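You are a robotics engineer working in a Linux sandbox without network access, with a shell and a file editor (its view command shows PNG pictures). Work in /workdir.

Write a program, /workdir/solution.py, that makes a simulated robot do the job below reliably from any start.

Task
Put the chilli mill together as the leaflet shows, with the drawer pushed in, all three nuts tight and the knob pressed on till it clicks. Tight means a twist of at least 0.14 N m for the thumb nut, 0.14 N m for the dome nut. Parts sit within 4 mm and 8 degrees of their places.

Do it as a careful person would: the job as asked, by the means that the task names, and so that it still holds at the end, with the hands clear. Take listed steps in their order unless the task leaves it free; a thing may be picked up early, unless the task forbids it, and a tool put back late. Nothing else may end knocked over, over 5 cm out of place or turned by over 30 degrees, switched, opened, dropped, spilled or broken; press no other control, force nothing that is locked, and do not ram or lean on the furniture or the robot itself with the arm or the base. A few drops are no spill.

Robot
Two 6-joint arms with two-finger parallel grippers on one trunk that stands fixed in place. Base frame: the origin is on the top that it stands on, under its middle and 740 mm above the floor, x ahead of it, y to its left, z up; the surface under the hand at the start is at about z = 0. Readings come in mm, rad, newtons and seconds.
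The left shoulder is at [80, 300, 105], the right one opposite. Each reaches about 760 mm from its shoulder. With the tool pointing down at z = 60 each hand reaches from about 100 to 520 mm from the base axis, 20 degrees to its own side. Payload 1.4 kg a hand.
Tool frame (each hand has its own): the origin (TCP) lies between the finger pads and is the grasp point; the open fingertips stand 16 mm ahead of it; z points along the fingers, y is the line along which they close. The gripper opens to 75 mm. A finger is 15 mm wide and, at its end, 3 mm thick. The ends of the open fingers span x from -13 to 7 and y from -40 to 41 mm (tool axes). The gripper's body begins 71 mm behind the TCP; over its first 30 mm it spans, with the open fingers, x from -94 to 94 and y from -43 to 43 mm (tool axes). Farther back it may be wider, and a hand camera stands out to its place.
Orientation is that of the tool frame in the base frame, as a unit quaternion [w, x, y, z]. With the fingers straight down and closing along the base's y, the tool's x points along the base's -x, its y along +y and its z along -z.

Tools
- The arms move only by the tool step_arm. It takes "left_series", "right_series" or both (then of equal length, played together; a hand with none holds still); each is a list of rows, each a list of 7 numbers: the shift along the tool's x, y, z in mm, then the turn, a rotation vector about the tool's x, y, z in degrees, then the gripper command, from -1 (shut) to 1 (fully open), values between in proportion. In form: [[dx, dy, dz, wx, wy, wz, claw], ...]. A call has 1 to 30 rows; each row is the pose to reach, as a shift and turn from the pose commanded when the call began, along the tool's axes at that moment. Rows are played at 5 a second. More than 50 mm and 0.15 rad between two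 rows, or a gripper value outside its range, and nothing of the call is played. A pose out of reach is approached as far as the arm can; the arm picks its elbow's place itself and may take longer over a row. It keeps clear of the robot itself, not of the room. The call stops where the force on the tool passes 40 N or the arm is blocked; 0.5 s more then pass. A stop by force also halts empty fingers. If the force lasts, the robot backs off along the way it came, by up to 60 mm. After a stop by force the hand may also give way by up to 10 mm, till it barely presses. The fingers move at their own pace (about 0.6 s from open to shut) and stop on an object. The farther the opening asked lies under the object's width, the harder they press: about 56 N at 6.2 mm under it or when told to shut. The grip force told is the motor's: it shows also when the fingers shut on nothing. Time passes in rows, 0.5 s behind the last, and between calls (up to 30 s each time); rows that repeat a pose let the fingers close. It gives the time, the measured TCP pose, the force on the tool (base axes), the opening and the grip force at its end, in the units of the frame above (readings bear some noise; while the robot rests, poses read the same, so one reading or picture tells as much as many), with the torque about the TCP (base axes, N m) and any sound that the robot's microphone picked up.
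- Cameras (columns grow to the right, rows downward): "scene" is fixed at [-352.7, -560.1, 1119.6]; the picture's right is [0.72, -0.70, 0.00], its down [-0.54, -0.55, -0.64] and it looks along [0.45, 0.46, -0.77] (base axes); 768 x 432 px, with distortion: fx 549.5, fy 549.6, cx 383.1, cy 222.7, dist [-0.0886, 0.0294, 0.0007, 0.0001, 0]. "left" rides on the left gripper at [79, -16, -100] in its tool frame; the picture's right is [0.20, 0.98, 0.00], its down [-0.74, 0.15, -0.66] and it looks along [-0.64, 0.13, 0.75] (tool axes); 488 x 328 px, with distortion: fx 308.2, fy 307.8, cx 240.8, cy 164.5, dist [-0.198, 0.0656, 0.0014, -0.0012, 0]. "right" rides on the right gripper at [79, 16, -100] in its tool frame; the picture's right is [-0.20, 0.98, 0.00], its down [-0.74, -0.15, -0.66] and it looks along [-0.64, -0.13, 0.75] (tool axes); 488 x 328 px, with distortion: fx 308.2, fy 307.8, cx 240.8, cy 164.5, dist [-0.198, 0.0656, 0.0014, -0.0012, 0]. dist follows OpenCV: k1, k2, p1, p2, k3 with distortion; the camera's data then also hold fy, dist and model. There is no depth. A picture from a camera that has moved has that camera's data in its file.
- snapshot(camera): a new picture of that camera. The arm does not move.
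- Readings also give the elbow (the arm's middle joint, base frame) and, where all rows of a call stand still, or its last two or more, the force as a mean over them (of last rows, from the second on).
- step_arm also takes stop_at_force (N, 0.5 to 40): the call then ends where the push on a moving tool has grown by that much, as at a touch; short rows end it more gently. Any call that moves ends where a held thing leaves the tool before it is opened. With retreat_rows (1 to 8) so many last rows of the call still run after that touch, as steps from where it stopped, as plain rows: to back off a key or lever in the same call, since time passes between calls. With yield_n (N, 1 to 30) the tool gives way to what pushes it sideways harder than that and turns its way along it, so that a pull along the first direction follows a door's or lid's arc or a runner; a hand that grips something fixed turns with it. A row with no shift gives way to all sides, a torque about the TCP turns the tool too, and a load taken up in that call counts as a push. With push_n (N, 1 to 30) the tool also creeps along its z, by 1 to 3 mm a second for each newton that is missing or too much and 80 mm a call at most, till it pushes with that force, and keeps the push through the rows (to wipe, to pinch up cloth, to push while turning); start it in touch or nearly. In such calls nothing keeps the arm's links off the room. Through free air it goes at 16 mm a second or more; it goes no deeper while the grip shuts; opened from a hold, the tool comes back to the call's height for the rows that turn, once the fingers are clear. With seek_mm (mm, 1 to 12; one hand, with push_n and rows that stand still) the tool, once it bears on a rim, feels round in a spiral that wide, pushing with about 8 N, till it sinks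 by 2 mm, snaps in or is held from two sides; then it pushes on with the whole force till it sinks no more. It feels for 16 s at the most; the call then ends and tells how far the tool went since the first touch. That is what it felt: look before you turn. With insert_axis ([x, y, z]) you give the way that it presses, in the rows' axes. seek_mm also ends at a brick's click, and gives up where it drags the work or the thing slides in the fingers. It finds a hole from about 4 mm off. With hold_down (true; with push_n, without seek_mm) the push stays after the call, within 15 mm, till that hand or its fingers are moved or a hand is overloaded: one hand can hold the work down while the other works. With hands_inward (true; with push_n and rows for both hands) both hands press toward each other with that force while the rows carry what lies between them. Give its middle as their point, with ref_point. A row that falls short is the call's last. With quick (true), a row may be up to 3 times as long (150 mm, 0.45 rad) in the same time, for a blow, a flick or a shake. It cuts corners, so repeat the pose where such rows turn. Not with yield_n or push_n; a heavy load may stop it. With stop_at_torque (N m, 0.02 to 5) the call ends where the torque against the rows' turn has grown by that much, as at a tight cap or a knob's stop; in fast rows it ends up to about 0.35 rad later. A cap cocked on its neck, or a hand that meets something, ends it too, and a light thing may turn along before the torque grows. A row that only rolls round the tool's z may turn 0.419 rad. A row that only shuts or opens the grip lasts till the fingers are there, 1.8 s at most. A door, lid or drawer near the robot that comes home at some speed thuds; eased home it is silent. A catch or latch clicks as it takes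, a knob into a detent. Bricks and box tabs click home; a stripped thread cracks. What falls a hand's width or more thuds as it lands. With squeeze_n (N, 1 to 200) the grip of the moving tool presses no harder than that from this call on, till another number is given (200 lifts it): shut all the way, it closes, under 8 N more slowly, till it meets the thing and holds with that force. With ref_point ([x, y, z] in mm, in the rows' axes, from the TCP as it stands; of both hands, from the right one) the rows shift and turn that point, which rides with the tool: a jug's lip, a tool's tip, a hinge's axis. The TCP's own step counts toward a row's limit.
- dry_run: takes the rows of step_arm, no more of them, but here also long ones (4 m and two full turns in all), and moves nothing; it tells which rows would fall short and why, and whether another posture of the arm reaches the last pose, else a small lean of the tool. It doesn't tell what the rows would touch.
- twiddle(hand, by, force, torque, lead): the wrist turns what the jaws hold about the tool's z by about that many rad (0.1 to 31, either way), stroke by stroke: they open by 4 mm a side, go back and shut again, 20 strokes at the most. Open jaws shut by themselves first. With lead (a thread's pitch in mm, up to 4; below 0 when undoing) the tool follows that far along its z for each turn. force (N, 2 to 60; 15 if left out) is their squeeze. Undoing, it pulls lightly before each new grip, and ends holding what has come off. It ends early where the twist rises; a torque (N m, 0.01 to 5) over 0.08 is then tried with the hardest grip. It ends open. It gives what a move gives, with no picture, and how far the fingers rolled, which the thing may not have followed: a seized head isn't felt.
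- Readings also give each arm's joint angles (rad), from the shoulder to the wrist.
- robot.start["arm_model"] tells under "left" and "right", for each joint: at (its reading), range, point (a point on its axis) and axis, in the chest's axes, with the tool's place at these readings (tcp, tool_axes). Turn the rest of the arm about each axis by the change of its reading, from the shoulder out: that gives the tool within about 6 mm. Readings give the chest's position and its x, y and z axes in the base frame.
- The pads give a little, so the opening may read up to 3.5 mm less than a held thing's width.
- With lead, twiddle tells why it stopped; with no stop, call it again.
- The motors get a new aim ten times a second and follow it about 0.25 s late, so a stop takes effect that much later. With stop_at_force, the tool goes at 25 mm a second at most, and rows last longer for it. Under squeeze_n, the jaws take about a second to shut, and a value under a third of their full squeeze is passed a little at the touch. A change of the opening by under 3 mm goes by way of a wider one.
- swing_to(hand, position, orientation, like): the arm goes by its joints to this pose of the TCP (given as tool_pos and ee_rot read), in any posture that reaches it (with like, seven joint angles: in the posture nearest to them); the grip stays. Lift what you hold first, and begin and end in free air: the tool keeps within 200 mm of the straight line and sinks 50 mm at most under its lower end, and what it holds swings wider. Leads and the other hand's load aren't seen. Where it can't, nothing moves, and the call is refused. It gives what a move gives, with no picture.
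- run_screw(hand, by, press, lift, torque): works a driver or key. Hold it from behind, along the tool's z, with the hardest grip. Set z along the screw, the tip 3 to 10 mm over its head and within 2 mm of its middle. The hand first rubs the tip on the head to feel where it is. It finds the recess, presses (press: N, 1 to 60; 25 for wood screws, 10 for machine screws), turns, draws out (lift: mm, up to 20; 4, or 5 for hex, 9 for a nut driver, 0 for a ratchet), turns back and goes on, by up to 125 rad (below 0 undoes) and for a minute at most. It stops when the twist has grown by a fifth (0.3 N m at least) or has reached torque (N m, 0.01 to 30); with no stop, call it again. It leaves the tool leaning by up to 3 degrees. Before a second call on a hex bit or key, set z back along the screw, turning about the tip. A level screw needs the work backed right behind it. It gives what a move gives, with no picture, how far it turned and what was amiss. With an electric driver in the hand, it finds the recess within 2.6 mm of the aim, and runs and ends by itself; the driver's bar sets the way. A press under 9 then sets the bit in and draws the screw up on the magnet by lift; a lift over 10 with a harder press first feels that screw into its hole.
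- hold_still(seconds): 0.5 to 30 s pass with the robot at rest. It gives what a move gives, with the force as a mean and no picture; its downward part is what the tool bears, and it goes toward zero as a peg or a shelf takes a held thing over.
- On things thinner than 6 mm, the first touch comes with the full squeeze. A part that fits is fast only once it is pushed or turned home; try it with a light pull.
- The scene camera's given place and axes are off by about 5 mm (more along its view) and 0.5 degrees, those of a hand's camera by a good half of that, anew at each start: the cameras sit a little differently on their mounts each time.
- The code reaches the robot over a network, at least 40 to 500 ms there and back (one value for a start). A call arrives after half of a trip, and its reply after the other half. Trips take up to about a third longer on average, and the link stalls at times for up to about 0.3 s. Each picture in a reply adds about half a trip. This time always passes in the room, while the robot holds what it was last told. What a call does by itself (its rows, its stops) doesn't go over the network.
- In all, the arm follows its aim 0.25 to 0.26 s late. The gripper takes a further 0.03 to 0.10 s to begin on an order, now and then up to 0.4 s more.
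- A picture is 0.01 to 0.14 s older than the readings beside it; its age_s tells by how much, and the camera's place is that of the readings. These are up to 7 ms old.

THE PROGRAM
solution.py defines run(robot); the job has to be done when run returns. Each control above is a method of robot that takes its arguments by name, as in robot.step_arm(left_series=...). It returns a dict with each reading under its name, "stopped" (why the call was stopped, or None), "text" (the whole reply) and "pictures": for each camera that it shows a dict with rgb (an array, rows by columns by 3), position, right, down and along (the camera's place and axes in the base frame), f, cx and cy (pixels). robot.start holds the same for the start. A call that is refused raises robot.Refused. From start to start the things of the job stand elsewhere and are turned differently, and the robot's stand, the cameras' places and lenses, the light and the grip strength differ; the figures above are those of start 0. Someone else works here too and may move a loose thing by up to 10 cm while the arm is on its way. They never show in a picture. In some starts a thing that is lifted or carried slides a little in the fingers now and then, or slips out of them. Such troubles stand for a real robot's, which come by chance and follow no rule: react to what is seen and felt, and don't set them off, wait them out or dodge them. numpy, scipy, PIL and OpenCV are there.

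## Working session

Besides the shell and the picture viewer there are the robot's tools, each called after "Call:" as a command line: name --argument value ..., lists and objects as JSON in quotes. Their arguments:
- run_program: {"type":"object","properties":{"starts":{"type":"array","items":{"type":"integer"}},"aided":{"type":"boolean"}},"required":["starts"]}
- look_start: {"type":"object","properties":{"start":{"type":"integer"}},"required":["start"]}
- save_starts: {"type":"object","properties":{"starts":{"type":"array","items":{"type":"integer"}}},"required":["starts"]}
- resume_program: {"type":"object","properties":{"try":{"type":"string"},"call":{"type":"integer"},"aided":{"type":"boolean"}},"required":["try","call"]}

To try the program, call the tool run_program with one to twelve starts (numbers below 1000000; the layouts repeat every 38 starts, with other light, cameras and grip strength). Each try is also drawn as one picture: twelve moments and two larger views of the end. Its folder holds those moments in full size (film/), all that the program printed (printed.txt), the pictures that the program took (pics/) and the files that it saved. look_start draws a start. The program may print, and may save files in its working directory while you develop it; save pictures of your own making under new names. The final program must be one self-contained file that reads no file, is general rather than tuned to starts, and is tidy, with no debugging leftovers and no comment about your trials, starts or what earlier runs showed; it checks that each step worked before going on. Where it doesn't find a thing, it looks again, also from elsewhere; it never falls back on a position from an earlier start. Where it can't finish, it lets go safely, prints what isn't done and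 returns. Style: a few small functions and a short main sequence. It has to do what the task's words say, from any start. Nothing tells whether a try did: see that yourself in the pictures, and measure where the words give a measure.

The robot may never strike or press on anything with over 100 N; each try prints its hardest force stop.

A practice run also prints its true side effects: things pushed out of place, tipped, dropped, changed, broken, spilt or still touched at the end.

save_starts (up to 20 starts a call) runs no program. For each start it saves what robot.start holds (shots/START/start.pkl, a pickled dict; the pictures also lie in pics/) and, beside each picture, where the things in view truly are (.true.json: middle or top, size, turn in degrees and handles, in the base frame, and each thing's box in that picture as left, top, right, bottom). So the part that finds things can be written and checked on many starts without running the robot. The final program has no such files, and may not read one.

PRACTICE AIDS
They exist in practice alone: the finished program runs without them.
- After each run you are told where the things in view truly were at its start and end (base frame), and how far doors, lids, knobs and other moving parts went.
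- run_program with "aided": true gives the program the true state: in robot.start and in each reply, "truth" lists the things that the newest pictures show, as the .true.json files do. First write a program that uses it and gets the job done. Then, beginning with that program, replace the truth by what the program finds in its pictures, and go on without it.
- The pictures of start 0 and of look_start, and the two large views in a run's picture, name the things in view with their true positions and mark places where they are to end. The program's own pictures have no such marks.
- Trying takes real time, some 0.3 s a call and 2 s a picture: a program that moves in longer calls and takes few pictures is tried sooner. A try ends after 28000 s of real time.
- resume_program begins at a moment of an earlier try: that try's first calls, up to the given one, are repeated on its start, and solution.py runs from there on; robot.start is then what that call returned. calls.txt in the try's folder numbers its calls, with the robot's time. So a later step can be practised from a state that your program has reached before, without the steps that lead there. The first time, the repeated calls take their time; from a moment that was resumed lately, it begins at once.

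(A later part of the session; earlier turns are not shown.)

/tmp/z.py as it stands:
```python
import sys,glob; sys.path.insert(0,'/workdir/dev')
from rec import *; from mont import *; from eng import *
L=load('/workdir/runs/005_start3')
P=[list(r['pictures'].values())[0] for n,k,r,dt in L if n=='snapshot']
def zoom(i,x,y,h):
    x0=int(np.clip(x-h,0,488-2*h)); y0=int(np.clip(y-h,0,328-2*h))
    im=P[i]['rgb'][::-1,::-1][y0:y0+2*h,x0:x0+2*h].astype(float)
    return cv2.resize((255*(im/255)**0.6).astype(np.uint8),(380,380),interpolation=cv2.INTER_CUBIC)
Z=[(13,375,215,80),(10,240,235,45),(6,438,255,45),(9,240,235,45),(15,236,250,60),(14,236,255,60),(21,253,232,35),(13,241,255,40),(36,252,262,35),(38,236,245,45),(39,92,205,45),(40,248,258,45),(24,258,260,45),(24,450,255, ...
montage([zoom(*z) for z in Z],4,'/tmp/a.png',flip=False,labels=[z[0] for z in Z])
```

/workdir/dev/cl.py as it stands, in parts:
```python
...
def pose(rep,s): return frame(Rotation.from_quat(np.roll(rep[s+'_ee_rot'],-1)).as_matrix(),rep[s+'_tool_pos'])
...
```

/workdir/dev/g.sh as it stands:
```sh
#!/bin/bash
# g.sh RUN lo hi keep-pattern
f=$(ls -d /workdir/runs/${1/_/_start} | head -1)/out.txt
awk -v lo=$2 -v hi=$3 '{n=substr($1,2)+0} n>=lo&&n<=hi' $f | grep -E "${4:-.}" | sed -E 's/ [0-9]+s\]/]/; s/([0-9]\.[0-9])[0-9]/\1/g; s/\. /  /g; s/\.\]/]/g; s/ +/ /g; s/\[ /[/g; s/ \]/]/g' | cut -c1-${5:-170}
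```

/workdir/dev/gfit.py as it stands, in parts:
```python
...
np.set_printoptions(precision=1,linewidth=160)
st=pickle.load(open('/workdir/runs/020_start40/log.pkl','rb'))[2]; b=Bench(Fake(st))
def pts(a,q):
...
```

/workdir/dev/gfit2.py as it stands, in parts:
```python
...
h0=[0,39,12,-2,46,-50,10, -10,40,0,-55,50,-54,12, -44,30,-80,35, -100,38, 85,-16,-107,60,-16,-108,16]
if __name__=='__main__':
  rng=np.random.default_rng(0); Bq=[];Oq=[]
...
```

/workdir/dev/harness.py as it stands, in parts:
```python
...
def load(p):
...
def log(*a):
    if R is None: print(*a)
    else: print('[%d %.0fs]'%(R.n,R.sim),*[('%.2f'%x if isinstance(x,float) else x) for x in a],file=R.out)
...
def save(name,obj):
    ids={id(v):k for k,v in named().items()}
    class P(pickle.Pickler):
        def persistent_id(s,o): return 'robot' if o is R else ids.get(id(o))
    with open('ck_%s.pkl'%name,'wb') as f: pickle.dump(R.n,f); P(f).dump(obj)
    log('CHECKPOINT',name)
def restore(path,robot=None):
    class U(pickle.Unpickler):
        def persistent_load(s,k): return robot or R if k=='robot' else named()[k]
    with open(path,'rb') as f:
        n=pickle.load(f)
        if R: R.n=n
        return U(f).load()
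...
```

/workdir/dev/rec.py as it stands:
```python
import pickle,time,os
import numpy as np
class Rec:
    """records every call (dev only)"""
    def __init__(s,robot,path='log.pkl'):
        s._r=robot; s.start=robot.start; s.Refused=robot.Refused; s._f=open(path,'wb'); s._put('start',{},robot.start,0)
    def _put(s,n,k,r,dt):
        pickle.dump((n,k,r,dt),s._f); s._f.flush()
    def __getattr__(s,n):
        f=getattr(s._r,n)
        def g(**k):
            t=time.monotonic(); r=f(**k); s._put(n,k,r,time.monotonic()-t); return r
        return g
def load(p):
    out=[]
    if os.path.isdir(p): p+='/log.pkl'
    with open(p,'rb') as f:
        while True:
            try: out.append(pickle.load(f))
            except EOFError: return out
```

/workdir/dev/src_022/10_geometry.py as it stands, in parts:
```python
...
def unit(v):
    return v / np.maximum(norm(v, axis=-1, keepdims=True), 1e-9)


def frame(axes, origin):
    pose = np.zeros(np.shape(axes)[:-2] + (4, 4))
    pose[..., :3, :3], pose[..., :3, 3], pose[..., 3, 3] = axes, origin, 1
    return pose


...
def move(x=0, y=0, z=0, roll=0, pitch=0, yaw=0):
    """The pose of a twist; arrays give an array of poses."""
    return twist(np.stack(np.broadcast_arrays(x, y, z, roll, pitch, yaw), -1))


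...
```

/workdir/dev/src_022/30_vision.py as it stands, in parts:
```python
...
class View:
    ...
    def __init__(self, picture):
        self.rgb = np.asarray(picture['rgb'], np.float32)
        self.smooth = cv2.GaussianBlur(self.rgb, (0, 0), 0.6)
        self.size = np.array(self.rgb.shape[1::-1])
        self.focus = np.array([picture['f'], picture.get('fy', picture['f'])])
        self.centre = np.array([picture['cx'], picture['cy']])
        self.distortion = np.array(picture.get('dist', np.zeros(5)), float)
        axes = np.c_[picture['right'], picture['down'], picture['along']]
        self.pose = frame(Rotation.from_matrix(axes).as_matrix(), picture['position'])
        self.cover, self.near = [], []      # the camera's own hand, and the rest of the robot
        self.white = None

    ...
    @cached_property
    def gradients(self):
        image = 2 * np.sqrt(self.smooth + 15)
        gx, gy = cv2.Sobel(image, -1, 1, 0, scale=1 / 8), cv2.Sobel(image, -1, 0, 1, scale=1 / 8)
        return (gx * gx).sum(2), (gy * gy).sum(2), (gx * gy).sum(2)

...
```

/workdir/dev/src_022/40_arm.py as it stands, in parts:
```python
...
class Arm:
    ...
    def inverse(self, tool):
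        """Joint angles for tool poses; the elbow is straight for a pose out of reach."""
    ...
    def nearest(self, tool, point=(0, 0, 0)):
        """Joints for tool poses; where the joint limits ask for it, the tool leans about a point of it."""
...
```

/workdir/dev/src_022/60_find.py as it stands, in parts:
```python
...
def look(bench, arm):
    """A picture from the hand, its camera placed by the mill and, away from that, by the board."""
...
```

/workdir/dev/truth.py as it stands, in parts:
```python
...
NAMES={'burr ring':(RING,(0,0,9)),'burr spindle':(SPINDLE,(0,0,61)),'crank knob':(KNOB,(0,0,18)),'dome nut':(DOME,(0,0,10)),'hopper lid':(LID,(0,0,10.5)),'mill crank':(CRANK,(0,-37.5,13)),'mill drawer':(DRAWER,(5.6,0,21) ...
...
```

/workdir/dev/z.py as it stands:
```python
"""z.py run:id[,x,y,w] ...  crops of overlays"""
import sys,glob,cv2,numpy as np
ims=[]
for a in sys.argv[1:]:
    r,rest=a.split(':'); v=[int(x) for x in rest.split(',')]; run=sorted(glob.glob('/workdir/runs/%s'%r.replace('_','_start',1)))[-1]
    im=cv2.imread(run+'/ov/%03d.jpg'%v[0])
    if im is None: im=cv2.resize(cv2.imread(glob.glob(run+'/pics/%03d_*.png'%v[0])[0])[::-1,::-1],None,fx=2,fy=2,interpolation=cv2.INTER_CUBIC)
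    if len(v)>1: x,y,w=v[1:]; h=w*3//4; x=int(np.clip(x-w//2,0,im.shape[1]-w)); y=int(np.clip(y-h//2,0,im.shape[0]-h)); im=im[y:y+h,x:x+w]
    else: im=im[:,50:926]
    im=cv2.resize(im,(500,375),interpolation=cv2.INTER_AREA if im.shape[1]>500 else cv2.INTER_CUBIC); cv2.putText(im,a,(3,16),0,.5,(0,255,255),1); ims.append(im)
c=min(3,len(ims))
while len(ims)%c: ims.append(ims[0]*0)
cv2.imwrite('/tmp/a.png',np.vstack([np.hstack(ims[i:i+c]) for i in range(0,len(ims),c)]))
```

View /tmp/a.png

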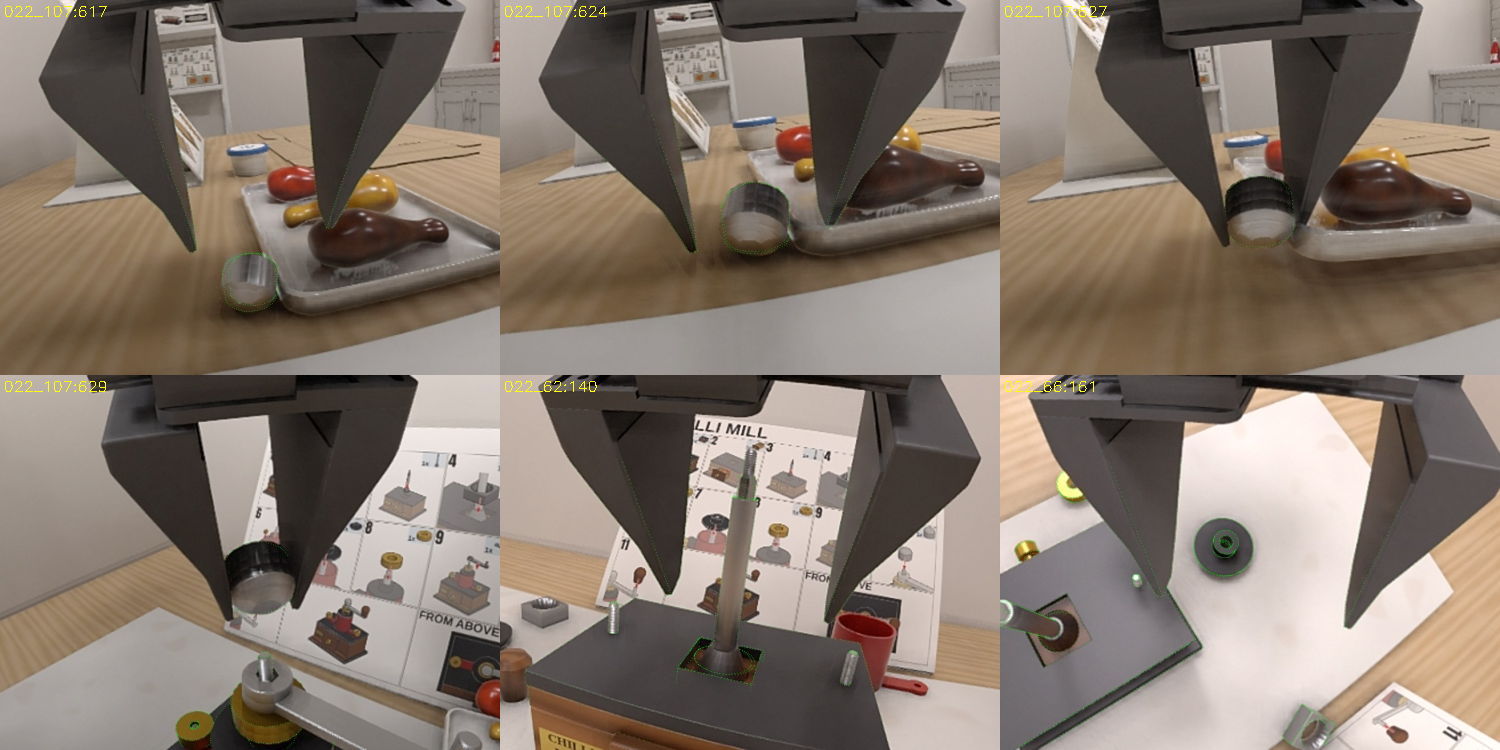

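```bash
cd /workdir/dev; ./g.sh 022_50 0 9999 'STEP|TROUBLE|STOP step_arm.*(held|force|block)' 150 | tail -32; ./g.sh 022_50 640 800 'load dome|fit dome|plan|approach|identify|close_look|text: [^es]' 230 | head -70
```

```text
[453] STEP inspect
[453] STEP 6 lid
[493] STEP 7 spacer ring
[520] STEP 8 crank
[547] STEP 9 dome nut
[579] STOP step_arm stopped in row 12 (right hand): the held thing left the tool; the commanded pose is now the measured one
[579] TROUBLE the right arm was stopped on its way
[582] STEP inspect
[582] STEP 9 dome nut
[629] TROUBLE the dome nut is not on its seat
[629] STEP inspect
[629] STEP 9 dome nut
[715] TROUBLE the dome nut is not found
[715] STEP inspect
[715] STEP 9 dome nut
[766] STOP step_arm stopped in row 5 (right hand): the force on the tool passed its limit at 40 N (the readings are from after the stop); the commande
[770] STOP step_arm stopped in row 2 (right hand): the force on the tool passed its limit at 44 N (the readings are from after the stop); the commande
[772] STOP step_arm stopped in row 2 (right hand): the force on the tool passed its limit at 44 N (the readings are from after the stop); the commande
[774] STOP step_arm stopped in row 2 (right hand): the force on the tool passed its limit at 45 N (the readings are from after the stop); the commande
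[774] TROUBLE the right arm does not get to its place
[774] STEP inspect
[774] STEP 9 dome nut
[870] TROUBLE the dome nut is not found
[870] STEP inspect
[870] STEP 9 dome nut
[954] TROUBLE the dome nut is not found
[954] STEP inspect
[954] STEP 9 dome nut
[1039] TROUBLE the dome nut is not found
[1039] STEP inspect
[1039] STEP 9 dome nut
[1131] TROUBLE the dome nut is not found
[665] close_look [215 -521 9]
[667] close_look [215 -521 9]
[669] identify [211 -521 9] True -> dome nut [220 -521 10] lean 171 0.4
[669] close_look [517 -151 9]
[671] close_look [517 -151 9]
[673] close_look [517 -103 9]
[675] close_look [517 -103 9]
[677] close_look [210 -577 9]
[679] close_look [271 -510 9]
[681] close_look [320 -98 99]
[711] close_look [219 -513 9]
[713] close_look [219 -513 9]
[715] identify [211 -521 9] True -> dome nut [221 -520 10] lean 171 0.4
[715] close_look [320 -98 197]
[717] fit dome nut s27 l139 [-2.7 -1.4 -3.8 -0.2 -0.2 0] at [317.2 -99.3 183.2] lean 0.4 yaw -0.4
[717] fit dome nut s21 l141 [-1.1 -2.5 -3.1 0.9 -1.1 0.3] at [319.0 -100.3 189.9] lean 1.5 yaw -0.0
[717] fit dome nut s9 l143 [-1.5 -4.2 -5.5 0.3 -0.6 -0.0] at [318.5 -102.1 192.4] lean 0.7 yaw -0.4
[717] close_look [320 -98 99]
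[749] close_look [211 -529 9]
[751] close_look [211 -529 9]
[753] close_look [210 -577 9]
[755] close_look [210 -577 9]
[757] close_look [271 -510 9]
[759] identify [227 -509 9] True -> dome nut [222 -518 13] lean 171 0.4
[759] plan ['dome nut'] -> right 22.1 tilt 135 az 20
[764] fit dome nut s37 l198 [-0.4 -5.2 0.7 0.1 0.0 -0.0] at [222.2 -521.7 23.8] lean 170.7 yaw 119.0
[764] fit dome nut s36 l198 [-0.9 -4.8 4.6 0.5 -0.1 1.2] at [221.6 -521.4 27.7] lean 171.2 yaw 120.0
[765] approach ['dome nut'] -> True
[774] plan ['dome nut'] -> right 25.0 tilt 135 az -130
[775] text: right hand would fall short: row 4, 5, 6, 7, 8 (row 4: joint 6 at its end (1 is at the shoulder); short by 26.0 mm and 3.02 rad; another posture of the arm reaches the last pose)
[781] fit dome nut s23 l208 [-2.6 5.3 -0.8 -0.3 -0.1 1.9] at [219.4 -516.2 22.9] lean 170.5 yaw 124.0
[781] fit dome nut s26 l201 [12.2 34.7 2.2 0.0 0.6 -0.3] at [234.6 -487.0 26.0] lean 170.4 yaw 111.6
[781] approach ['dome nut'] -> False
[781] close_look [221 -523 9]
```

```bash
cd /workdir/dev; ./g.sh 022_50 547 632 'load dome|fit dome|plan|approach|identify|text: [^es]|let go|TROUB|settle' 230 | head -70; python z.py 022_50:623 022_50:627 022_50:629 022_50:764 022_50:717 022_50:669
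```

```text
[547] plan ['dome nut'] -> right 0.3 tilt 30 az 40
[554] fit dome nut s78 l156 [-0.6 0.4 2.1 0.0 0.1 -2.0] at [188.8 -417.9 12.0] lean 0.1 yaw -2.2
[554] approach ['dome nut'] -> True
[560] settle 6 miss [-2.0 2.2 1.2] slack 0.3
[561] fit dome nut s58 l188 [0.4 0.4 0.2 0.0 -0.0 -0.1] at [189.2 -417.5 11.2] lean 0.1 yaw -2.4
[567] settle 6 miss [-2.5 2.7 1] slack 0.3
[568] fit dome nut s61 l189 [-0.1 -0.2 0.9 0.0 -0.1 -0.2] at [189.1 -417.7 11.5] lean 0.1 yaw -2.6
[574] settle 6 miss [-1.7 2.5 0.7] slack 0.3
[575] fit dome nut s65 l191 [0.0 0.1 0.7 0.0 -0.0 -0.0] at [189.2 -417.5 11.4] lean 0.1 yaw -2.6
[578] fit dome nut s77 l132 [0.2 -0.1 -0.4 -0.0 0.1 -0.1] at [188.9 -413.7 38.7] lean 0.4 yaw -2.1
[578] load dome nut [-129.0 -316.6 28.7 0.4 0.0 -1.6] spindle[315 -90 137] y-89 t0 nut[315 -156 102] y-45 t0 nut[315 -24 102] y25 t0 nut[187 -408 47] y-166 t0
[579] TROUBLE the right arm was stopped on its way
[582] let go [362.8 -305.7 183.2]
[585] identify [428 -383 19] False -> dome nut [429 -384 21] lean 2 0.6
[585] plan ['dome nut'] -> right 0.2 tilt 30 az 10
[592] fit dome nut s38 l156 [2.9 0.3 0.2 0.0 -0.0 -0.4] at [431.2 -383.1 10.8] lean 0.0 yaw -1.6
[592] fit dome nut s39 l155 [3.5 0.4 -0.2 -0.0 -0.0 -1.6] at [431.8 -383.1 10.4] lean 0.1 yaw -2.8
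[592] approach ['dome nut'] -> True
[598] settle 6 miss [1.2 1.2 -0.3] slack 0.9
[599] fit dome nut s43 l190 [2.5 -0.0 0.8 0.0 0.1 -0.4] at [433.7 -383.2 11.3] lean 0.2 yaw -2.0
[599] fit dome nut s46 l187 [4.5 0.1 0.2 0.1 0.0 -1.5] at [435.7 -383 10.6] lean 0.1 yaw -3.1
[602] fit dome nut s28 l163 [2.1 0.4 3.1 -0.1 0.5 -0.2] at [430.2 -381.7 34.7] lean 1.3 yaw -1.5
[602] fit dome nut s29 l162 [1.4 0.3 4.3 -0.0 0.1 -0.1] at [431.5 -381.6 34.1] lean 0.9 yaw -1.6
[602] fit dome nut s29 l163 [-3.7 0.2 -3.8 -0.1 -1.4 -0.0] at [432.4 -381.6 33.8] lean 0.8 yaw -1.6
[602] fit dome nut s27 l160 [-8.4 0.0 -11.5 -0.1 -6.4 -0.0] at [435.3 -381.3 33.0] lean 5.8 yaw -1.7
[602] fit dome nut s12 l174 [-7.9 -0.0 -8.4 0.1 -5.1 0.0] at [436.6 -381.2 20.0] lean 4.4 yaw -1.9
[602] fit dome nut s34 l168 [-7.1 0.0 -3.6 -0.4 -1.7 -0.9] at [432.7 -381.8 45.3] lean 18.9 yaw -0.7
[602] fit dome nut s29 l144 [-4.8 0.2 -4.1 0.0 3.8 0.3] at [429.1 -382.0 34.8] lean 24.6 yaw -2.0
[602] fit dome nut s29 l144 [-12.9 -0.0 -8.0 0.1 -3.0 0.2] at [436.8 -381.3 32.0] lean 17.7 yaw -2.0
[602] fit dome nut s10 l164 [-8.6 -0.0 -6.0 0.1 -8.9 0.1] at [438.3 -381.0 18.3] lean 11.8 yaw -2.0
[602] fit dome nut s26 l170 [2.2 0.2 4.2 -0.1 2.2 -0.2] at [432.8 -381.5 34.4] lean 17.1 yaw -1.6
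[602] fit dome nut s26 l169 [-3.2 0.2 -3.5 -0.2 -1.3 -0.2] at [434.4 -381.2 34.1] lean 20.6 yaw -1.5
[602] fit dome nut s23 l164 [-9.5 0.0 -9.7 -0.0 -4.9 -0] at [438.7 -380.9 33] lean 24.2 yaw -1.8
[602] fit dome nut s11 l176 [-8.2 0.0 -7.1 0 -5 0.0] at [439.7 -380.6 20.1] lean 24.3 yaw -1.9
[602] fit dome nut s30 l241 [-7.9 0.0 -5.3 -0.5 -7.2 -1.0] at [430.3 -382.2 47.9] lean 38.4 yaw -0.6
[602] fit dome nut s19 l205 [-4.7 0.1 -3.0 -0.1 -8.4 -0.2] at [430.2 -382.0 34.4] lean 37.2 yaw -1.4
[602] fit dome nut s19 l203 [-10.1 0.0 -10.6 -0.1 -7.2 -0.3] at [432.0 -381.9 33.7] lean 38.5 yaw -1.3
[602] fit dome nut s8 l210 [-9.8 0.0 -6.1 -0.1 -6.6 -0.0] at [434.8 -381.3 19.8] lean 39.1 yaw -1.6
[602] fit dome nut s25 l170 [2.1 0.3 4.6 0.0 -2.0 0.0] at [435.9 -381.0 36.5] lean 46.3 yaw -1.9
[602] fit dome nut s24 l171 [-2.8 0.2 -3.7 -0.0 -2 0.0] at [436.5 -381.0 36.3] lean 46.3 yaw -1.9
[602] fit dome nut s31 l155 [-11.6 0.0 -7.3 0.4 -5.1 0.8] at [443.9 -380.2 34.2] lean 49.4 yaw -2.8
[602] fit dome nut s9 l167 [-9.0 -0 -6.1 -0.0 -5.0 -0.0] at [443.1 -380.2 21.9] lean 49.4 yaw -1.8
[602] load dome nut [111.9 -283.1 24.6 -0.0 1.3 -1.1] spindle[315 -90 137] y-89 t0 nut[315 -156 102] y-45 t0 nut[315 -24 102] y25 t0 nut[417 -375 49] y-111 t86
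[604] fit dome nut s35 l162 [-0.3 -0.0 0.5 0.2 0.7 0.5] at [317.0 -97.4 217.9] lean 1.6 yaw 0.0
[604] fit dome nut s37 l161 [-0.5 -0.0 0.7 0.2 1.8 0.4] at [317.0 -97.5 217.7] lean 2.6 yaw 0.1
[604] fit dome nut s35 l160 [-6.1 -0.1 -7.1 0.2 0.5 0.4] at [318.0 -97.3 217.4] lean 1.4 yaw 0.2
[604] fit dome nut s22 l183 [10.5 -0.6 6.6 -0.0 6.1 -0.9] at [307.8 -100.3 187.3] lean 7.0 yaw 1.4
[604] fit dome nut s36 l179 [6.5 -0.0 6.3 -0.2 8.9 -0.6] at [307.9 -99.7 179.7] lean 9.6 yaw 1.3
[604] fit dome nut s24 l171 [2.5 -0.0 -1.1 -0.0 -4.1 -0.2] at [310.8 -98.6 218.1] lean 16.6 yaw 0.8
[604] fit dome nut s21 l134 [-7.5 0.1 -6.8 0.3 3.5 0.7] at [314.5 -97.6 218.5] lean 24.2 yaw -0.3
[604] fit dome nut s14 l151 [-11.6 -0.0 -7.9 -0.0 -9.2 -0.2] at [323.7 -96.3 211.2] lean 11.4 yaw 0.8
[604] fit dome nut s35 l176 [11.0 0.0 4.5 -0.3 -0.6 -0.6] at [306.1 -99.8 179.1] lean 20.1 yaw 1.2
[604] fit dome nut s31 l161 [-0.4 0.1 2.0 0.0 3.5 0.0] at [320.9 -96.5 217.3] lean 15.8 yaw 0.7
[604] fit dome nut s31 l158 [-7.5 -0.0 -4.8 0.1 5.6 0.1] at [322.3 -96.5 216.7] lean 13.7 yaw 0.5
[604] fit dome nut s22 l183 [5 -0.4 1.4 0.7 2.2 0.7] at [315.7 -98.5 195.2] lean 17.2 yaw -0.2
[604] fit dome nut s23 l179 [7.3 -0.4 6.0 -0.0 7.6 -0.7] at [311.8 -99.5 179.9] lean 11.7 yaw 1.4
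[604] fit dome nut s27 l245 [-10.5 -0.2 -5.4 -0.0 -2.6 -0.1] at [315.3 -97.8 230.4] lean 43.1 yaw 0.5
[604] fit dome nut s26 l210 [-7.5 -0.2 1.7 -0.5 -3.7 -1.1] at [317.1 -97.9 212.7] lean 42.0 yaw 1.6
[604] fit dome nut s26 l207 [-13.2 -0.0 -5.0 -0.5 -3.7 -1.2] at [319.2 -97.3 211.4] lean 42.0 yaw 1.7
[604] fit dome nut s22 l219 [7.5 -0.0 5.3 0.1 9.4 0.1] at [298.8 -101.2 184.1] lean 55.2 yaw 0.0
[604] fit dome nut s45 l204 [7.1 -0.3 -10.5 0.6 3.4 1.0] at [312.3 -98.6 227.0] lean 40.9 yaw -0.3
[604] fit dome nut s27 l162 [-3.3 -0.1 -5.8 0.7 -4.4 1.1] at [325.2 -96.2 219.4] lean 48.8 yaw -0.4
[604] fit dome nut s27 l154 [-10.6 -0.1 -11.1 0.2 -4.7 0.3] at [329.8 -95.2 217.7] lean 49.0 yaw 0.6
[604] fit dome nut s18 l172 [12.2 -0.1 6.2 0.4 6.5 0.6] at [312.6 -99.0 179.7] lean 37.8 yaw 0.2
[604] load dome nut [-2.9 0.4 207.8 -1 1.2 0.4] spindle[315 -90 137] y-89 t0 nut[315 -156 102] y-45 t0 nut[315 -24 102] y25 t0 nut[300 -91 233] y-107 t87
[606] settle 2 miss [-0.5 -0.1 -0.0] slack 0.3
[607] fit dome nut s39 l160 [0.0 0.1 0.0 0.0 -0.1 0.0] at [319.0 -96.4 202.7] lean 0.3 yaw -0.2
[607] fit dome nut s38 l162 [0.0 0.1 0.1 0.0 -0.3 0.1] at [319.1 -96.4 202.7] lean 0.4 yaw -0.2
[607] fit dome nut s38 l161 [-5.3 0.0 -8.0 0.0 -1.2 0.1] at [319.8 -96.3 202.5] lean 1.3 yaw -0.2
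[607] fit dome nut s37 l170 [5.7 -0.2 5.8 0.1 9.8 -0.0] at [311.9 -98.0 175.0] lean 9.8 yaw -0.1[ WARN:0@0.017] global loadsave.cpp:275 findDecoder imread_('/workdir/runs/022_start50/ov/627.jpg'): can't open/read file: check file path/integrity
Traceback (most recent call last):
  File "/workdir/dev/z.py", line 7, in <module>
    if im is None: im=cv2.resize(cv2.imread(glob.glob(run+'/pics/%03d_*.png'%v[0])[0])[::-1,::-1],None,fx=2,fy=2,interpolation=cv2.INTER_CUBIC)
                                            ~~~~~~~~~~~~~~~~~~~~~~~~~~~~~~~~~~~~~~^^^
IndexError: list index out of range
```

View /tmp/a.png

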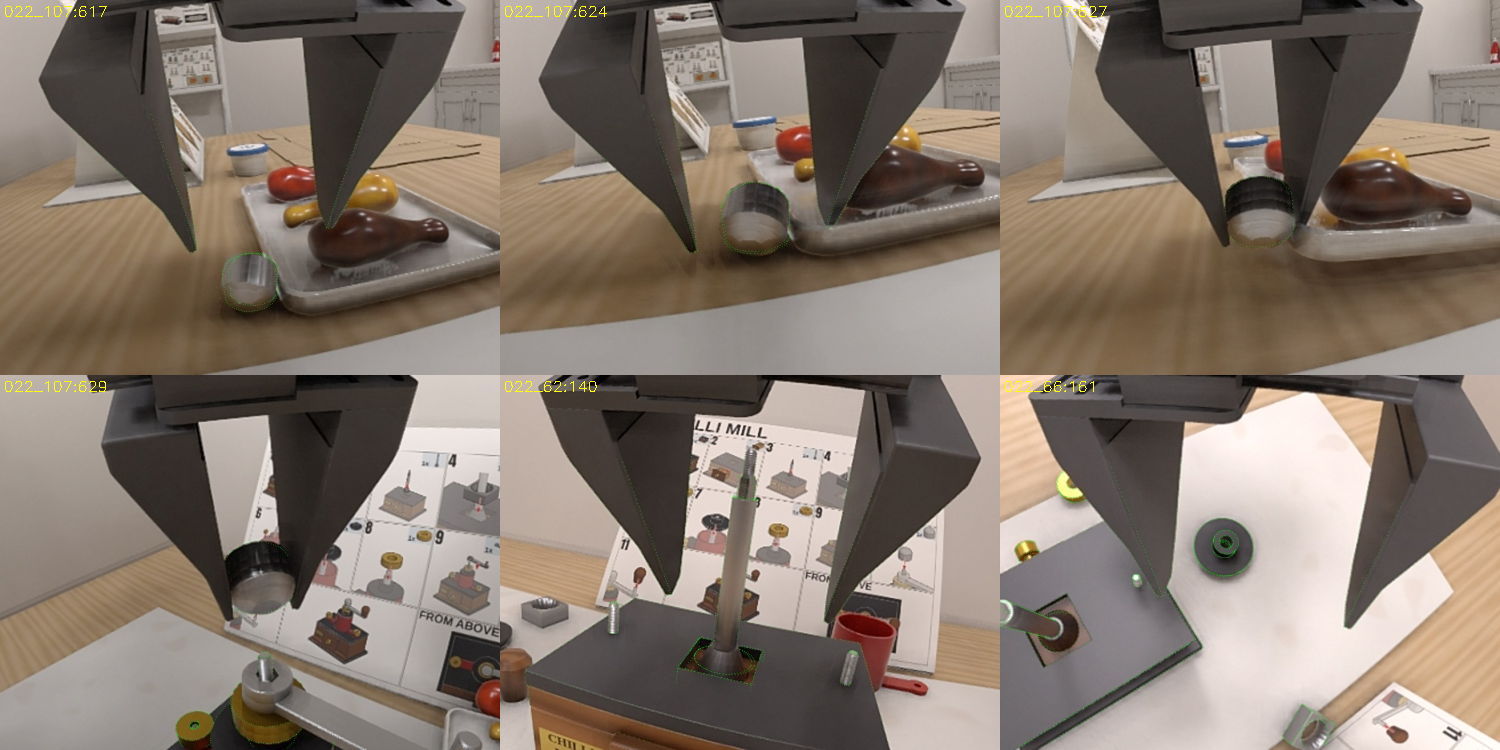

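```bash
cd /workdir/dev; cat replay.py sv.py truth.py; ls
```

```text
import sys,glob,os; sys.path.insert(0,'/workdir/dev')
import harness as H, mill
from mill import *
from truth import *
class Fake:
    def __init__(s,start): s.start=start
def rundir(r): return sorted(glob.glob('/workdir/runs/%s'%r.replace('_','_start',1)))[0]
def replay(r,upto=10**9):
    """yields (n, bench, arm, view, truth) for each hand snapshot; bench holds the truth of the start"""
    L=H.load(rundir(r)); start=L[0][2]; b=Bench(Fake(start)); s=int(r.split('_')[1])
    from_truth(b,(start.get('truth') or [])+shot_truth(s%38))
    for n,(name,k,rep,_) in enumerate(L):
        if n>upto: break
        for a in b.arms:
            if a.side+'_ee_rot' in rep:
                a.read=a.inverse(frame(Rotation.from_quat(np.roll(rep[a.side+'_ee_rot'],-1)).as_matrix(),rep[a.side+'_tool_pos'])); a.opening=rep[a.side+'_width']
        if name=='snapshot' and k['camera']!='scene':
            a=b.arms[k['camera']=='right']; v=View(rep['pictures'][a.side]); a.read=a.inverse(v.pose@inv(a.stated_mount)); a.anchor(v)
            yield n,b,a,v,rep.get('truth',[])
def sheet(ims,c=2,path='/tmp/a.png'):
    while len(ims)%c: ims.append(ims[0]*0)
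    cv2.imwrite(path,np.vstack([np.hstack(ims[i:i+c]) for i in range(0,len(ims),c)]))
import sys,pickle,glob,os
import harness as H
from truth import *
class Fake:
    def __init__(s,st): s.start=st; s.Refused=Exception
for d in sys.argv[1:]:
    d='/workdir/runs/'+d.replace('_','_start')
    L=H.load(d)
    if not os.path.exists(d+'/ck_0.pkl'): print(d,'no ck'); continue
    n=pickle.load(open(d+'/ck_0.pkl','rb'))
    b=H.restore(d+'/ck_0.pkl',Fake(L[0][2]))
    tr={}
    for e in L[:n+1]:
        for t in e[2].get('truth',[]): 
            tr[(t['name'],*np.round(np.array(t['centre'])/15))]=t
    case=[t for t in tr.values() if t['name']=='mill case'][0]
    out=[]
    P=move(*case['centre'],yaw=wrap(case['yaw']+90))@move(5.5,0,-49)
    off=(b.case.pose-P)[:3,3]
    for p in b.loose:
        c=[t for t in tr.values() if t['name'] in NAMES and NAMES[t['name']][0] is p.kind]
        if not c: out.append(p.kind.name+' no truth'); continue
        m=apply(p.pose,np.array([NAMES[c[0]['name']][1]],float))[0]-off
        t=min(c,key=lambda t:norm(m-t['centre']))
        e=norm(m-t['centre']); dl=abs(lean(p.pose)-t['tilt'])
        if e>6 or dl>8: out.append('%s err %s lean %.0f/%d'%(p.kind.name,(m-t['centre']).round(),lean(p.pose),t['tilt']))
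    print(d[-7:],'n',n,'sim %.0f'%max(e[2].get('time',0) for e in L[:n+1]),'case off',off.round(),'missing',[k.name for k in b.missing()],'clutter',len(b.clutter),out)
import json,glob,numpy as np
import mill; from mill import *
NAMES={'burr ring':(RING,(0,0,9)),'burr spindle':(SPINDLE,(0,0,61)),'crank knob':(KNOB,(0,0,18)),'dome nut':(DOME,(0,0,10)),'hopper lid':(LID,(0,0,10.5)),'mill crank':(CRANK,(0,-37.5,13)),'mill drawer':(DRAWER,(5.6,0,21)),'mill hopper':(HOPPER,(0,0,29)),'spacer ring':(SPACER,(0,0,5.5)),'thumb nut':(NUT,(0,0,7.5))}
def shot_truth(s):
    out=[]
    for f in sorted(glob.glob(f'/workdir/shots/{s}/pics/*.true.json')):
        out+=json.load(open(f))['things']
    return out
def from_truth(b,truth):
    seen=set(); b.loose=[]
    for t in truth:
        key=(t['name'],*np.round(t['centre']))
        if key in seen: continue
        seen.add(key); P=move(*t['centre'],yaw=wrap(t['yaw']+90))
        if t['name']=='mill case': b.case=Thing(CASE,P@move(5.5,0,-49))
        elif 'board' in t['name']: b.board=Thing(BOARD,P@move(z=-5))
        elif t['name'] in NAMES:
            k,c=NAMES[t['name']]
            if t.get('tilt'): P=move(*t['centre'])@move(pitch=-t['tilt'])@move(yaw=wrap(t['yaw']+90))
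            b.loose.append(Thing(k.shape,P@move(*-np.array(c)),k))
        elif 'dish' in t['name']: b.clutter.append(Thing(Shape(box(-62,62,-100,100,0,35),step=50),move(*t['centre'][:2])))
__pycache__
build.py
bundle.py
cal.py
cal0.py
cams.pkl
case.py
cl.py
e1.py
e2.py
e3.py
ed.py
eng.py
exp.py
free.txt
g.sh
gfit.py
gfit2.py
gfit3.py
guardmap.py
harness.py
kin.py
lint.py
mill.py
mont.py
o.sh
ov.py
p.py
parts.py
rec.py
replay.py
src
src_015
src_019
src_020
src_021
src_022
sv.py
sweeps.py
t1.py
t2.py
t3.py
tab.py
truth.py
why.py
z.py
zc.py
zz.py
```

```bash
cd /workdir/dev; for s in 42 47 48 50 71 103 113 77 89 107; do echo -n "$s: "; grep -E "STEP [0-9s]|TROUBLE|make_room" ../runs/022_start$s/out.txt | sed -E 's/\[([0-9]+) ([0-9]+)s\] STEP ([0-9a-z]+).*/\3@\2/; s/\[([0-9]+) [0-9]+s\] TROUBLE.*/!\1/' | tr '\n' ' '; echo; done; ./g.sh 022_103 30 260 'STEP|TROUBLE|plan|approach|load drawer|STOP|text: [^es]' 200 | head -70
```

```text
42: survey@0 0@102 1@216 2@250 3@301 4@343 5@557 !325 5@578 6@838 7@904 8@950 9@1043 10@1412 make@1474 [866 1474s] DONE make_room make@1474 [867 1479s] DONE make_room 
47: survey@0 0@82 1@146 2@188 3@267 4@325 5@555 6@758 7@814 8@864 9@926 10@1192 make@1247 [694 1251s] DONE make_room make@1251 [694 1251s] DONE make_room 
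48: survey@0 0@256 1@372 2@439 3@536 4@602 5@832 6@1116 7@1186 8@1273 9@1358 10@1757 make@1827 [832 1833s] DONE make_room make@1833 [832 1833s] DONE make_room 
50: survey@0 0@92 1@218 2@251 3@312 4@356 5@576 6@793 !451 6@822 7@880 8@918 9@964 !579 9@1002 !629 9@1059 !715 9@1305 !774 9@1458 !870 9@1732 !954 9@1982 !1039 9@2227 !1131 
71: survey@0 0@215 !107 0@305 1@375 2@420 3@462 4@510 5@716 6@946 7@1000 8@1052 !604 8@1096 9@1144 10@1384 !828 10@1444 make@1469 [857 1474s] DONE make_room make@1474 [857 1474s] DONE make_room 
103: survey@0 0@103 !103 0@234 !173 0@353 !392 0@638 !593 0@886 1@948 2@997 3@1074 4@1132 5@1374 6@1651 7@1714 8@1771 9@1830 10@2348 make@2418 [1371 2418s] DONE make_room make@2418 [1372 2423s] DONE make_room 
113: survey@0 0@142 1@240 2@278 3@365 4@410 5@663 !476 5@946 6@1098 7@1159 !617 7@1188 8@1248 9@1348 10@1711 make@1763 [957 1763s] DONE make_room make@1763 [958 1768s] DONE make_room 
77: survey@0 0@138 1@234 2@310 3@424 4@485 !259 4@513 !276 4@534 5@778 6@1030 7@1111 8@1240 9@1292 10@1551 make@1612 [821 1616s] DONE make_room make@1616 [821 1616s] DONE make_room 
89: survey@0 0@157 1@258 2@303 3@348 4@397 5@606 6@833 7@892 8@936 !508 8@965 9@1050 10@1347 make@1400 [769 1400s] DONE make_room make@1400 [770 1405s] DONE make_room 
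107: survey@0 0@100 1@189 2@236 3@279 4@328 5@539 !315 5@573 !333 5@617 6@863 7@927 8@987 9@1073 !629 9@1104 !665 9@1200 !665 9@1200 !665 9@1200 !665 9@1200 !665 9@1200 !665 9@1200 !665 make@1200 [665 1200s] DONE make_room make@1200 [666 1221s] DONE make_room 
[32] approach ['lid'] -> True
[47] plan ['drawer'] -> left 7.6 tilt 38 az 60
[52] approach ['drawer'] -> True
[74] load drawer [32.4 371.2 30.7 1.1 -1.4 -141.3] drawer[350 774 61] y130 t1 spindle[395 555 71] y-90 t0
[77] load drawer [69.5 -253.3 23.0 0.6 4.3 -121.4] drawer[386 147 57] y150 t4 spindle[395 555 71] y-90 t0
[82] load drawer [70.8 -254.8 5.3 -0.2 0.0 -119.5] drawer[388 147 38] y151 t1 spindle[395 555 71] y-90 t0
[86] plan ['drawer'] -> left 3.2 tilt 8 az -0
[87] text: left hand would fall short: row 7, 8 (row 7: joint 6 at its end (1 is at the shoulder); short by 14.0 mm and 2.95 rad; another posture of the arm reaches the last pose)
[94] approach ['drawer'] -> True
[102] load drawer [77.1 -257.5 27.2 -1.2 -1.1 -118.1] drawer[389 146 60] y152 t0 spindle[395 555 71] y-90 t0
[103] STOP step_arm stopped in row 5 (left hand): the held thing left the tool; the commanded pose is now the measured one
[103] TROUBLE the left arm was stopped on its way
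[106] STEP inspect
[106] STEP 0 drawer
[109] plan ['drawer'] -> left 99.1 tilt 142 az -60
[113] approach ['drawer'] -> False
[113] plan ['drawer'] -> left 100.0 tilt 150 az -60
[117] approach ['drawer'] -> True
[140] load drawer [81 -249.1 58.7 -92.6 151.4 11.6] drawer[391 153 55] y152 t1 spindle[395 555 71] y-90 t0
[143] load drawer [118.9 -316.2 63.7 91.3 -51.8 91.1] drawer[444 80 82] y-145 t95 spindle[395 555 71] y-90 t0
[150] load drawer [120.9 -323.8 62.5 89.8 -52.3 92.1] drawer[446 72 80] y-145 t96 spindle[395 555 71] y-90 t0
[157] load drawer [118.2 -322.5 60.2 91.0 -52.2 90.8] drawer[445 73 78] y-145 t95 spindle[395 555 71] y-90 t0
[164] plan ['drawer'] -> left 8.9 tilt 38 az 60
[168] approach ['drawer'] -> True
[173] STOP step_arm stopped in row 5 (left hand): the held thing left the tool; the commanded pose is now the measured one
[173] TROUBLE the drawer is not in the fingers
[176] STEP inspect
[176] STEP 0 drawer
[179] plan ['drawer'] -> left 8.7 tilt 38 az 60
[183] approach ['drawer'] -> True
[195] load drawer [177.1 -423.3 18.1 -0.9 0.1 -69.0] drawer[496 -20 47] y-158 t0 spindle[395 555 71] y-90 t0
[198] load drawer [59.5 -186.8 19.0 -0.1 3 59.5] drawer[381 226 51] y-30 t2 spindle[395 555 71] y-90 t0
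[202] load drawer [66.2 -182.7 6.2 0.2 0.1 60.5] drawer[387 231 37] y-29 t0 spindle[395 555 71] y-90 t0
[206] plan ['drawer'] -> left 3.3 tilt 8 az -0
[210] text: left hand would fall short: row 8 (row 8: the arm would meet the robot's body; short by 4.0 mm and 0.0 rad; no clear posture reaches the last pose from here; it does with the tool turned b
[210] plan ['drawer'] -> left 8.3 tilt 15 az -120
[211] text: left hand would fall short: row 7, 8 (row 7: joint 6 at its end (1 is at the shoulder); short by 13.0 mm and 2.7 rad; another posture of the arm reaches the last pose)
[212] text: left hand would fall short: row 4, 5, 6, 7, 8 (row 4: joint 4 at its end (1 is at the shoulder); short by 31.0 mm and 3.29 rad; another posture of the arm reaches the last pose)
[216] approach ['drawer'] -> True
[221] load drawer [66.1 -181.2 24.7 -0.0 0.7 61.1] drawer[385 232 56] y-29 t1 spindle[395 555 71] y-90 t0
[223] load drawer [61.6 -265.2 21.4 0.6 0.6 59.7] drawer[380 148 53] y-30 t1 spindle[395 555 71] y-90 t0
[229] load drawer [67.0 -266.3 5.2 0.0 -0.1 60.1] drawer[385 147 37] y-30 t1 spindle[395 555 71] y-90 t0
[233] plan ['drawer'] -> left 3.6 tilt 8 az -0
[234] text: left hand would fall short: row 4, 5, 8 (row 4: joint 4 at its end (1 is at the shoulder); short by 23.0 mm and 3.34 rad; another posture of the arm reaches the last pose)
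[237] text: left hand would fall short: row 8 (row 8: the arm would meet the robot's body; short by 4.0 mm and 0.0 rad; no clear posture reaches the last pose from here; it does with the tool turned b
[237] plan ['drawer'] -> left 8.6 tilt 15 az -120
[242] approach ['drawer'] -> True
[255] load drawer [65.5 -266.5 28.2 -0.2 0.8 59.9] drawer[383 148 60] y-30 t0 spindle[395 555 71] y-90 t0
[257] load drawer [65.2 -266.1 26.2 0.0 0.2 60.2] drawer[383 148 58] y-30 t1 spindle[395 555 71] y-90 t0
[259] load drawer [65.4 -265.7 6.9 0.1 0.3 60.1] drawer[383 148 39] y-30 t1 spindle[395 555 71] y-90 t0
```

```bash
cd /workdir/dev; cat > cases.py <<'EOF'
"""collect close views of loose parts with their true tilt"""
from replay import *
import pickle,re
class Cam(Fake):
    Refused=Exception
    def snapshot(s,camera): return s.rep
def cks(d):
    out=[]
    for f in glob.glob(d+'/ck_*.pkl'): out.append((pickle.load(open(f,'rb')),f))
    return sorted(out)
def upgrade(b):
    b.vain_searches=0
    for a in b.arms:
        if not hasattr(a,'parked'): a.parked=a.nearest(move(*a.base, yaw=55 * np.sign(a.base[1])) @ move(170, 0, 250, pitch=160))
        if not hasattr(a,'barred'): a.barred=[]
    return b
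def view_at(d,L,n):
    R=Cam(L[0][2]); ck=cks(d); b=upgrade(H.restore(([f for m,f in ck if m<=n] or [ck[0][1]])[-1],R))
    for name,k,rep,_ in L[max(0,n-12):n+1]:
        for a in b.arms:
            if a.side+'_ee_rot' in rep:
                a.read=a.inverse(frame(Rotation.from_quat(np.roll(rep[a.side+'_ee_rot'],-1)).as_matrix(),rep[a.side+'_tool_pos'])); a.opening=rep[a.side+'_width']
    R.rep=L[n][2]; a=b.arms[L[n][1]['camera']=='right']; a.load=None
    return b,a,look(b,a)
def log_of(d):
    out=[]
    with open(d+'/log.pkl','rb') as f:
        while True:
            try: out.append(pickle.load(f))
            except Exception: return out
def decode(L,n):
    for q in L[n][2].get('pictures',{}).values():
        if q['rgb'].ndim<3: q['rgb']=cv2.imdecode(q['rgb'],1)
if __name__=='__main__':
  H.log=lambda *a:0; os.makedirs('/tmp/cases',exist_ok=True); os.chdir('/tmp/cases')
  for d in sys.argv[1:]:
    if not cks(d): continue
    L=log_of(d); txt=open(d+'/out.txt').read(); ns=set(); tag=d.split('/')[-1].replace('start','')
    for m in re.finditer(r'\[(\d+) \d+s\] approach',txt):
        n=int(m[1])
        while L[n][0]!='snapshot': n-=1
        ns.add(n)
    for m in re.finditer(r'\[(\d+) \d+s\] close_look',txt):
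        n=int(m[1])+1
        while n<len(L) and L[n][0]!='snapshot': n+=1
        if n<len(L): ns.add(n)
    for n in sorted(ns):
        if L[n][1]['camera']=='scene': continue
        pic=L[n][2]['pictures'][L[n][1]['camera']]; eye=np.array(pic['position']); T=L[n][2].get('truth',[])
        ts=[t for t in T if t['name'] in NAMES and norm(t['centre']-eye)<260 and (t['centre'][2]<50 or t['tilt']>20 or t['name']=='burr spindle' and t['centre'][2]<80) and unit(t['centre']-eye)@pic['along']>.9]
        if not ts: continue
        decode(L,n); b,a,v=view_at(d,L,n)
        case=[t for e in L[:40] for t in e[2].get('truth',[]) if t['name']=='mill case'][0]
        off=b.case.pose[:3,3]-np.array(case['centre'])-(5.5,0,-49)
        v.rgb=None; v.__dict__.pop('gradients',0); v.__dict__.pop('grain',0); v.smooth=np.float16(v.smooth)
        for t in ts: H.save('%s_%d_%s_t%d'%(tag,n,t['name'].replace(' ','-'),t['tilt']),None) if 0 else None
        b.robot=None
        for x in b.arms: x.robot=None
        H.save('%s_%d'%(tag,n),(b,v,ts,off))
EOF
export OPENBLAS_NUM_THREADS=1; (time python cases.py /workdir/runs/022_* > /tmp/c1.txt 2>&1) & python cases.py /workdir/runs/020_* /workdir/runs/019_* > /tmp/c2.txt 2>&1; wait; tail -3 /tmp/c1.txt /tmp/c2.txt; ls /tmp/cases | wc -l; du -sh /tmp/cases; df -h /tmp | tail -1
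```

```text
2
4.0K	/tmp/cases
/dev/vda        252G  6.2G   75G   8% /
real	0m1.769s
user	0m1.067s
sys	0m0.233s
tail: option used in invalid context -- 3
```

```bash
cd /workdir/dev; ls; wc -l src/*; cat /tmp/c1.txt /tmp/c2.txt | tail -30; cat ../solution.py
```

```text
__pycache__
build.py
bundle.py
cal.py
cal0.py
cams.pkl
case.py
cases.py
cl.py
e1.py
e2.py
e3.py
ed.py
eng.py
exp.py
free.txt
g.sh
gfit.py
gfit2.py
gfit3.py
guardmap.py
harness.py
kin.py
lint.py
mill.py
mont.py
o.sh
ov.py
p.py
parts.py
rec.py
replay.py
src
src_015
src_019
src_020
src_021
src_022
sv.py
sweeps.py
t1.py
t2.py
t3.py
tab.py
truth.py
why.py
z.py
zc.py
zz.py
   71 src/10_geometry.py
  194 src/20_shapes.py
  183 src/30_vision.py
  370 src/40_arm.py
  239 src/50_plan.py
   92 src/60_find.py
  229 src/65_search.py
  179 src/70_handle.py
  356 src/80_fit.py
   57 src/90_main.py
 1970 total
Traceback (most recent call last):
  File "/workdir/dev/cases.py", line 59, in <module>
    H.save('%s_%d'%(tag,n),(b,v,ts,off))
    ~~~~~~^^^^^^^^^^^^^^^^^^^^^^^^^^^^^^
  File "/workdir/dev/harness.py", line 62, in save
    with open('ck_%s.pkl'%name,'wb') as f: pickle.dump(R.n,f); P(f).dump(obj)
                                                       ^^^
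AttributeError: 'NoneType' object has no attribute 'n'
Traceback (most recent call last):
  File "/workdir/dev/cases.py", line 59, in <module>
    H.save('%s_%d'%(tag,n),(b,v,ts,off))
    ~~~~~~^^^^^^^^^^^^^^^^^^^^^^^^^^^^^^
  File "/workdir/dev/harness.py", line 62, in save
    with open('ck_%s.pkl'%name,'wb') as f: pickle.dump(R.n,f); P(f).dump(obj)
                                                       ^^^
AttributeError: 'NoneType' object has no attribute 'n'
import sys; sys.path.insert(0,'/workdir/dev')
from exp import *
def run(robot): main(robot,limit=2400)
```

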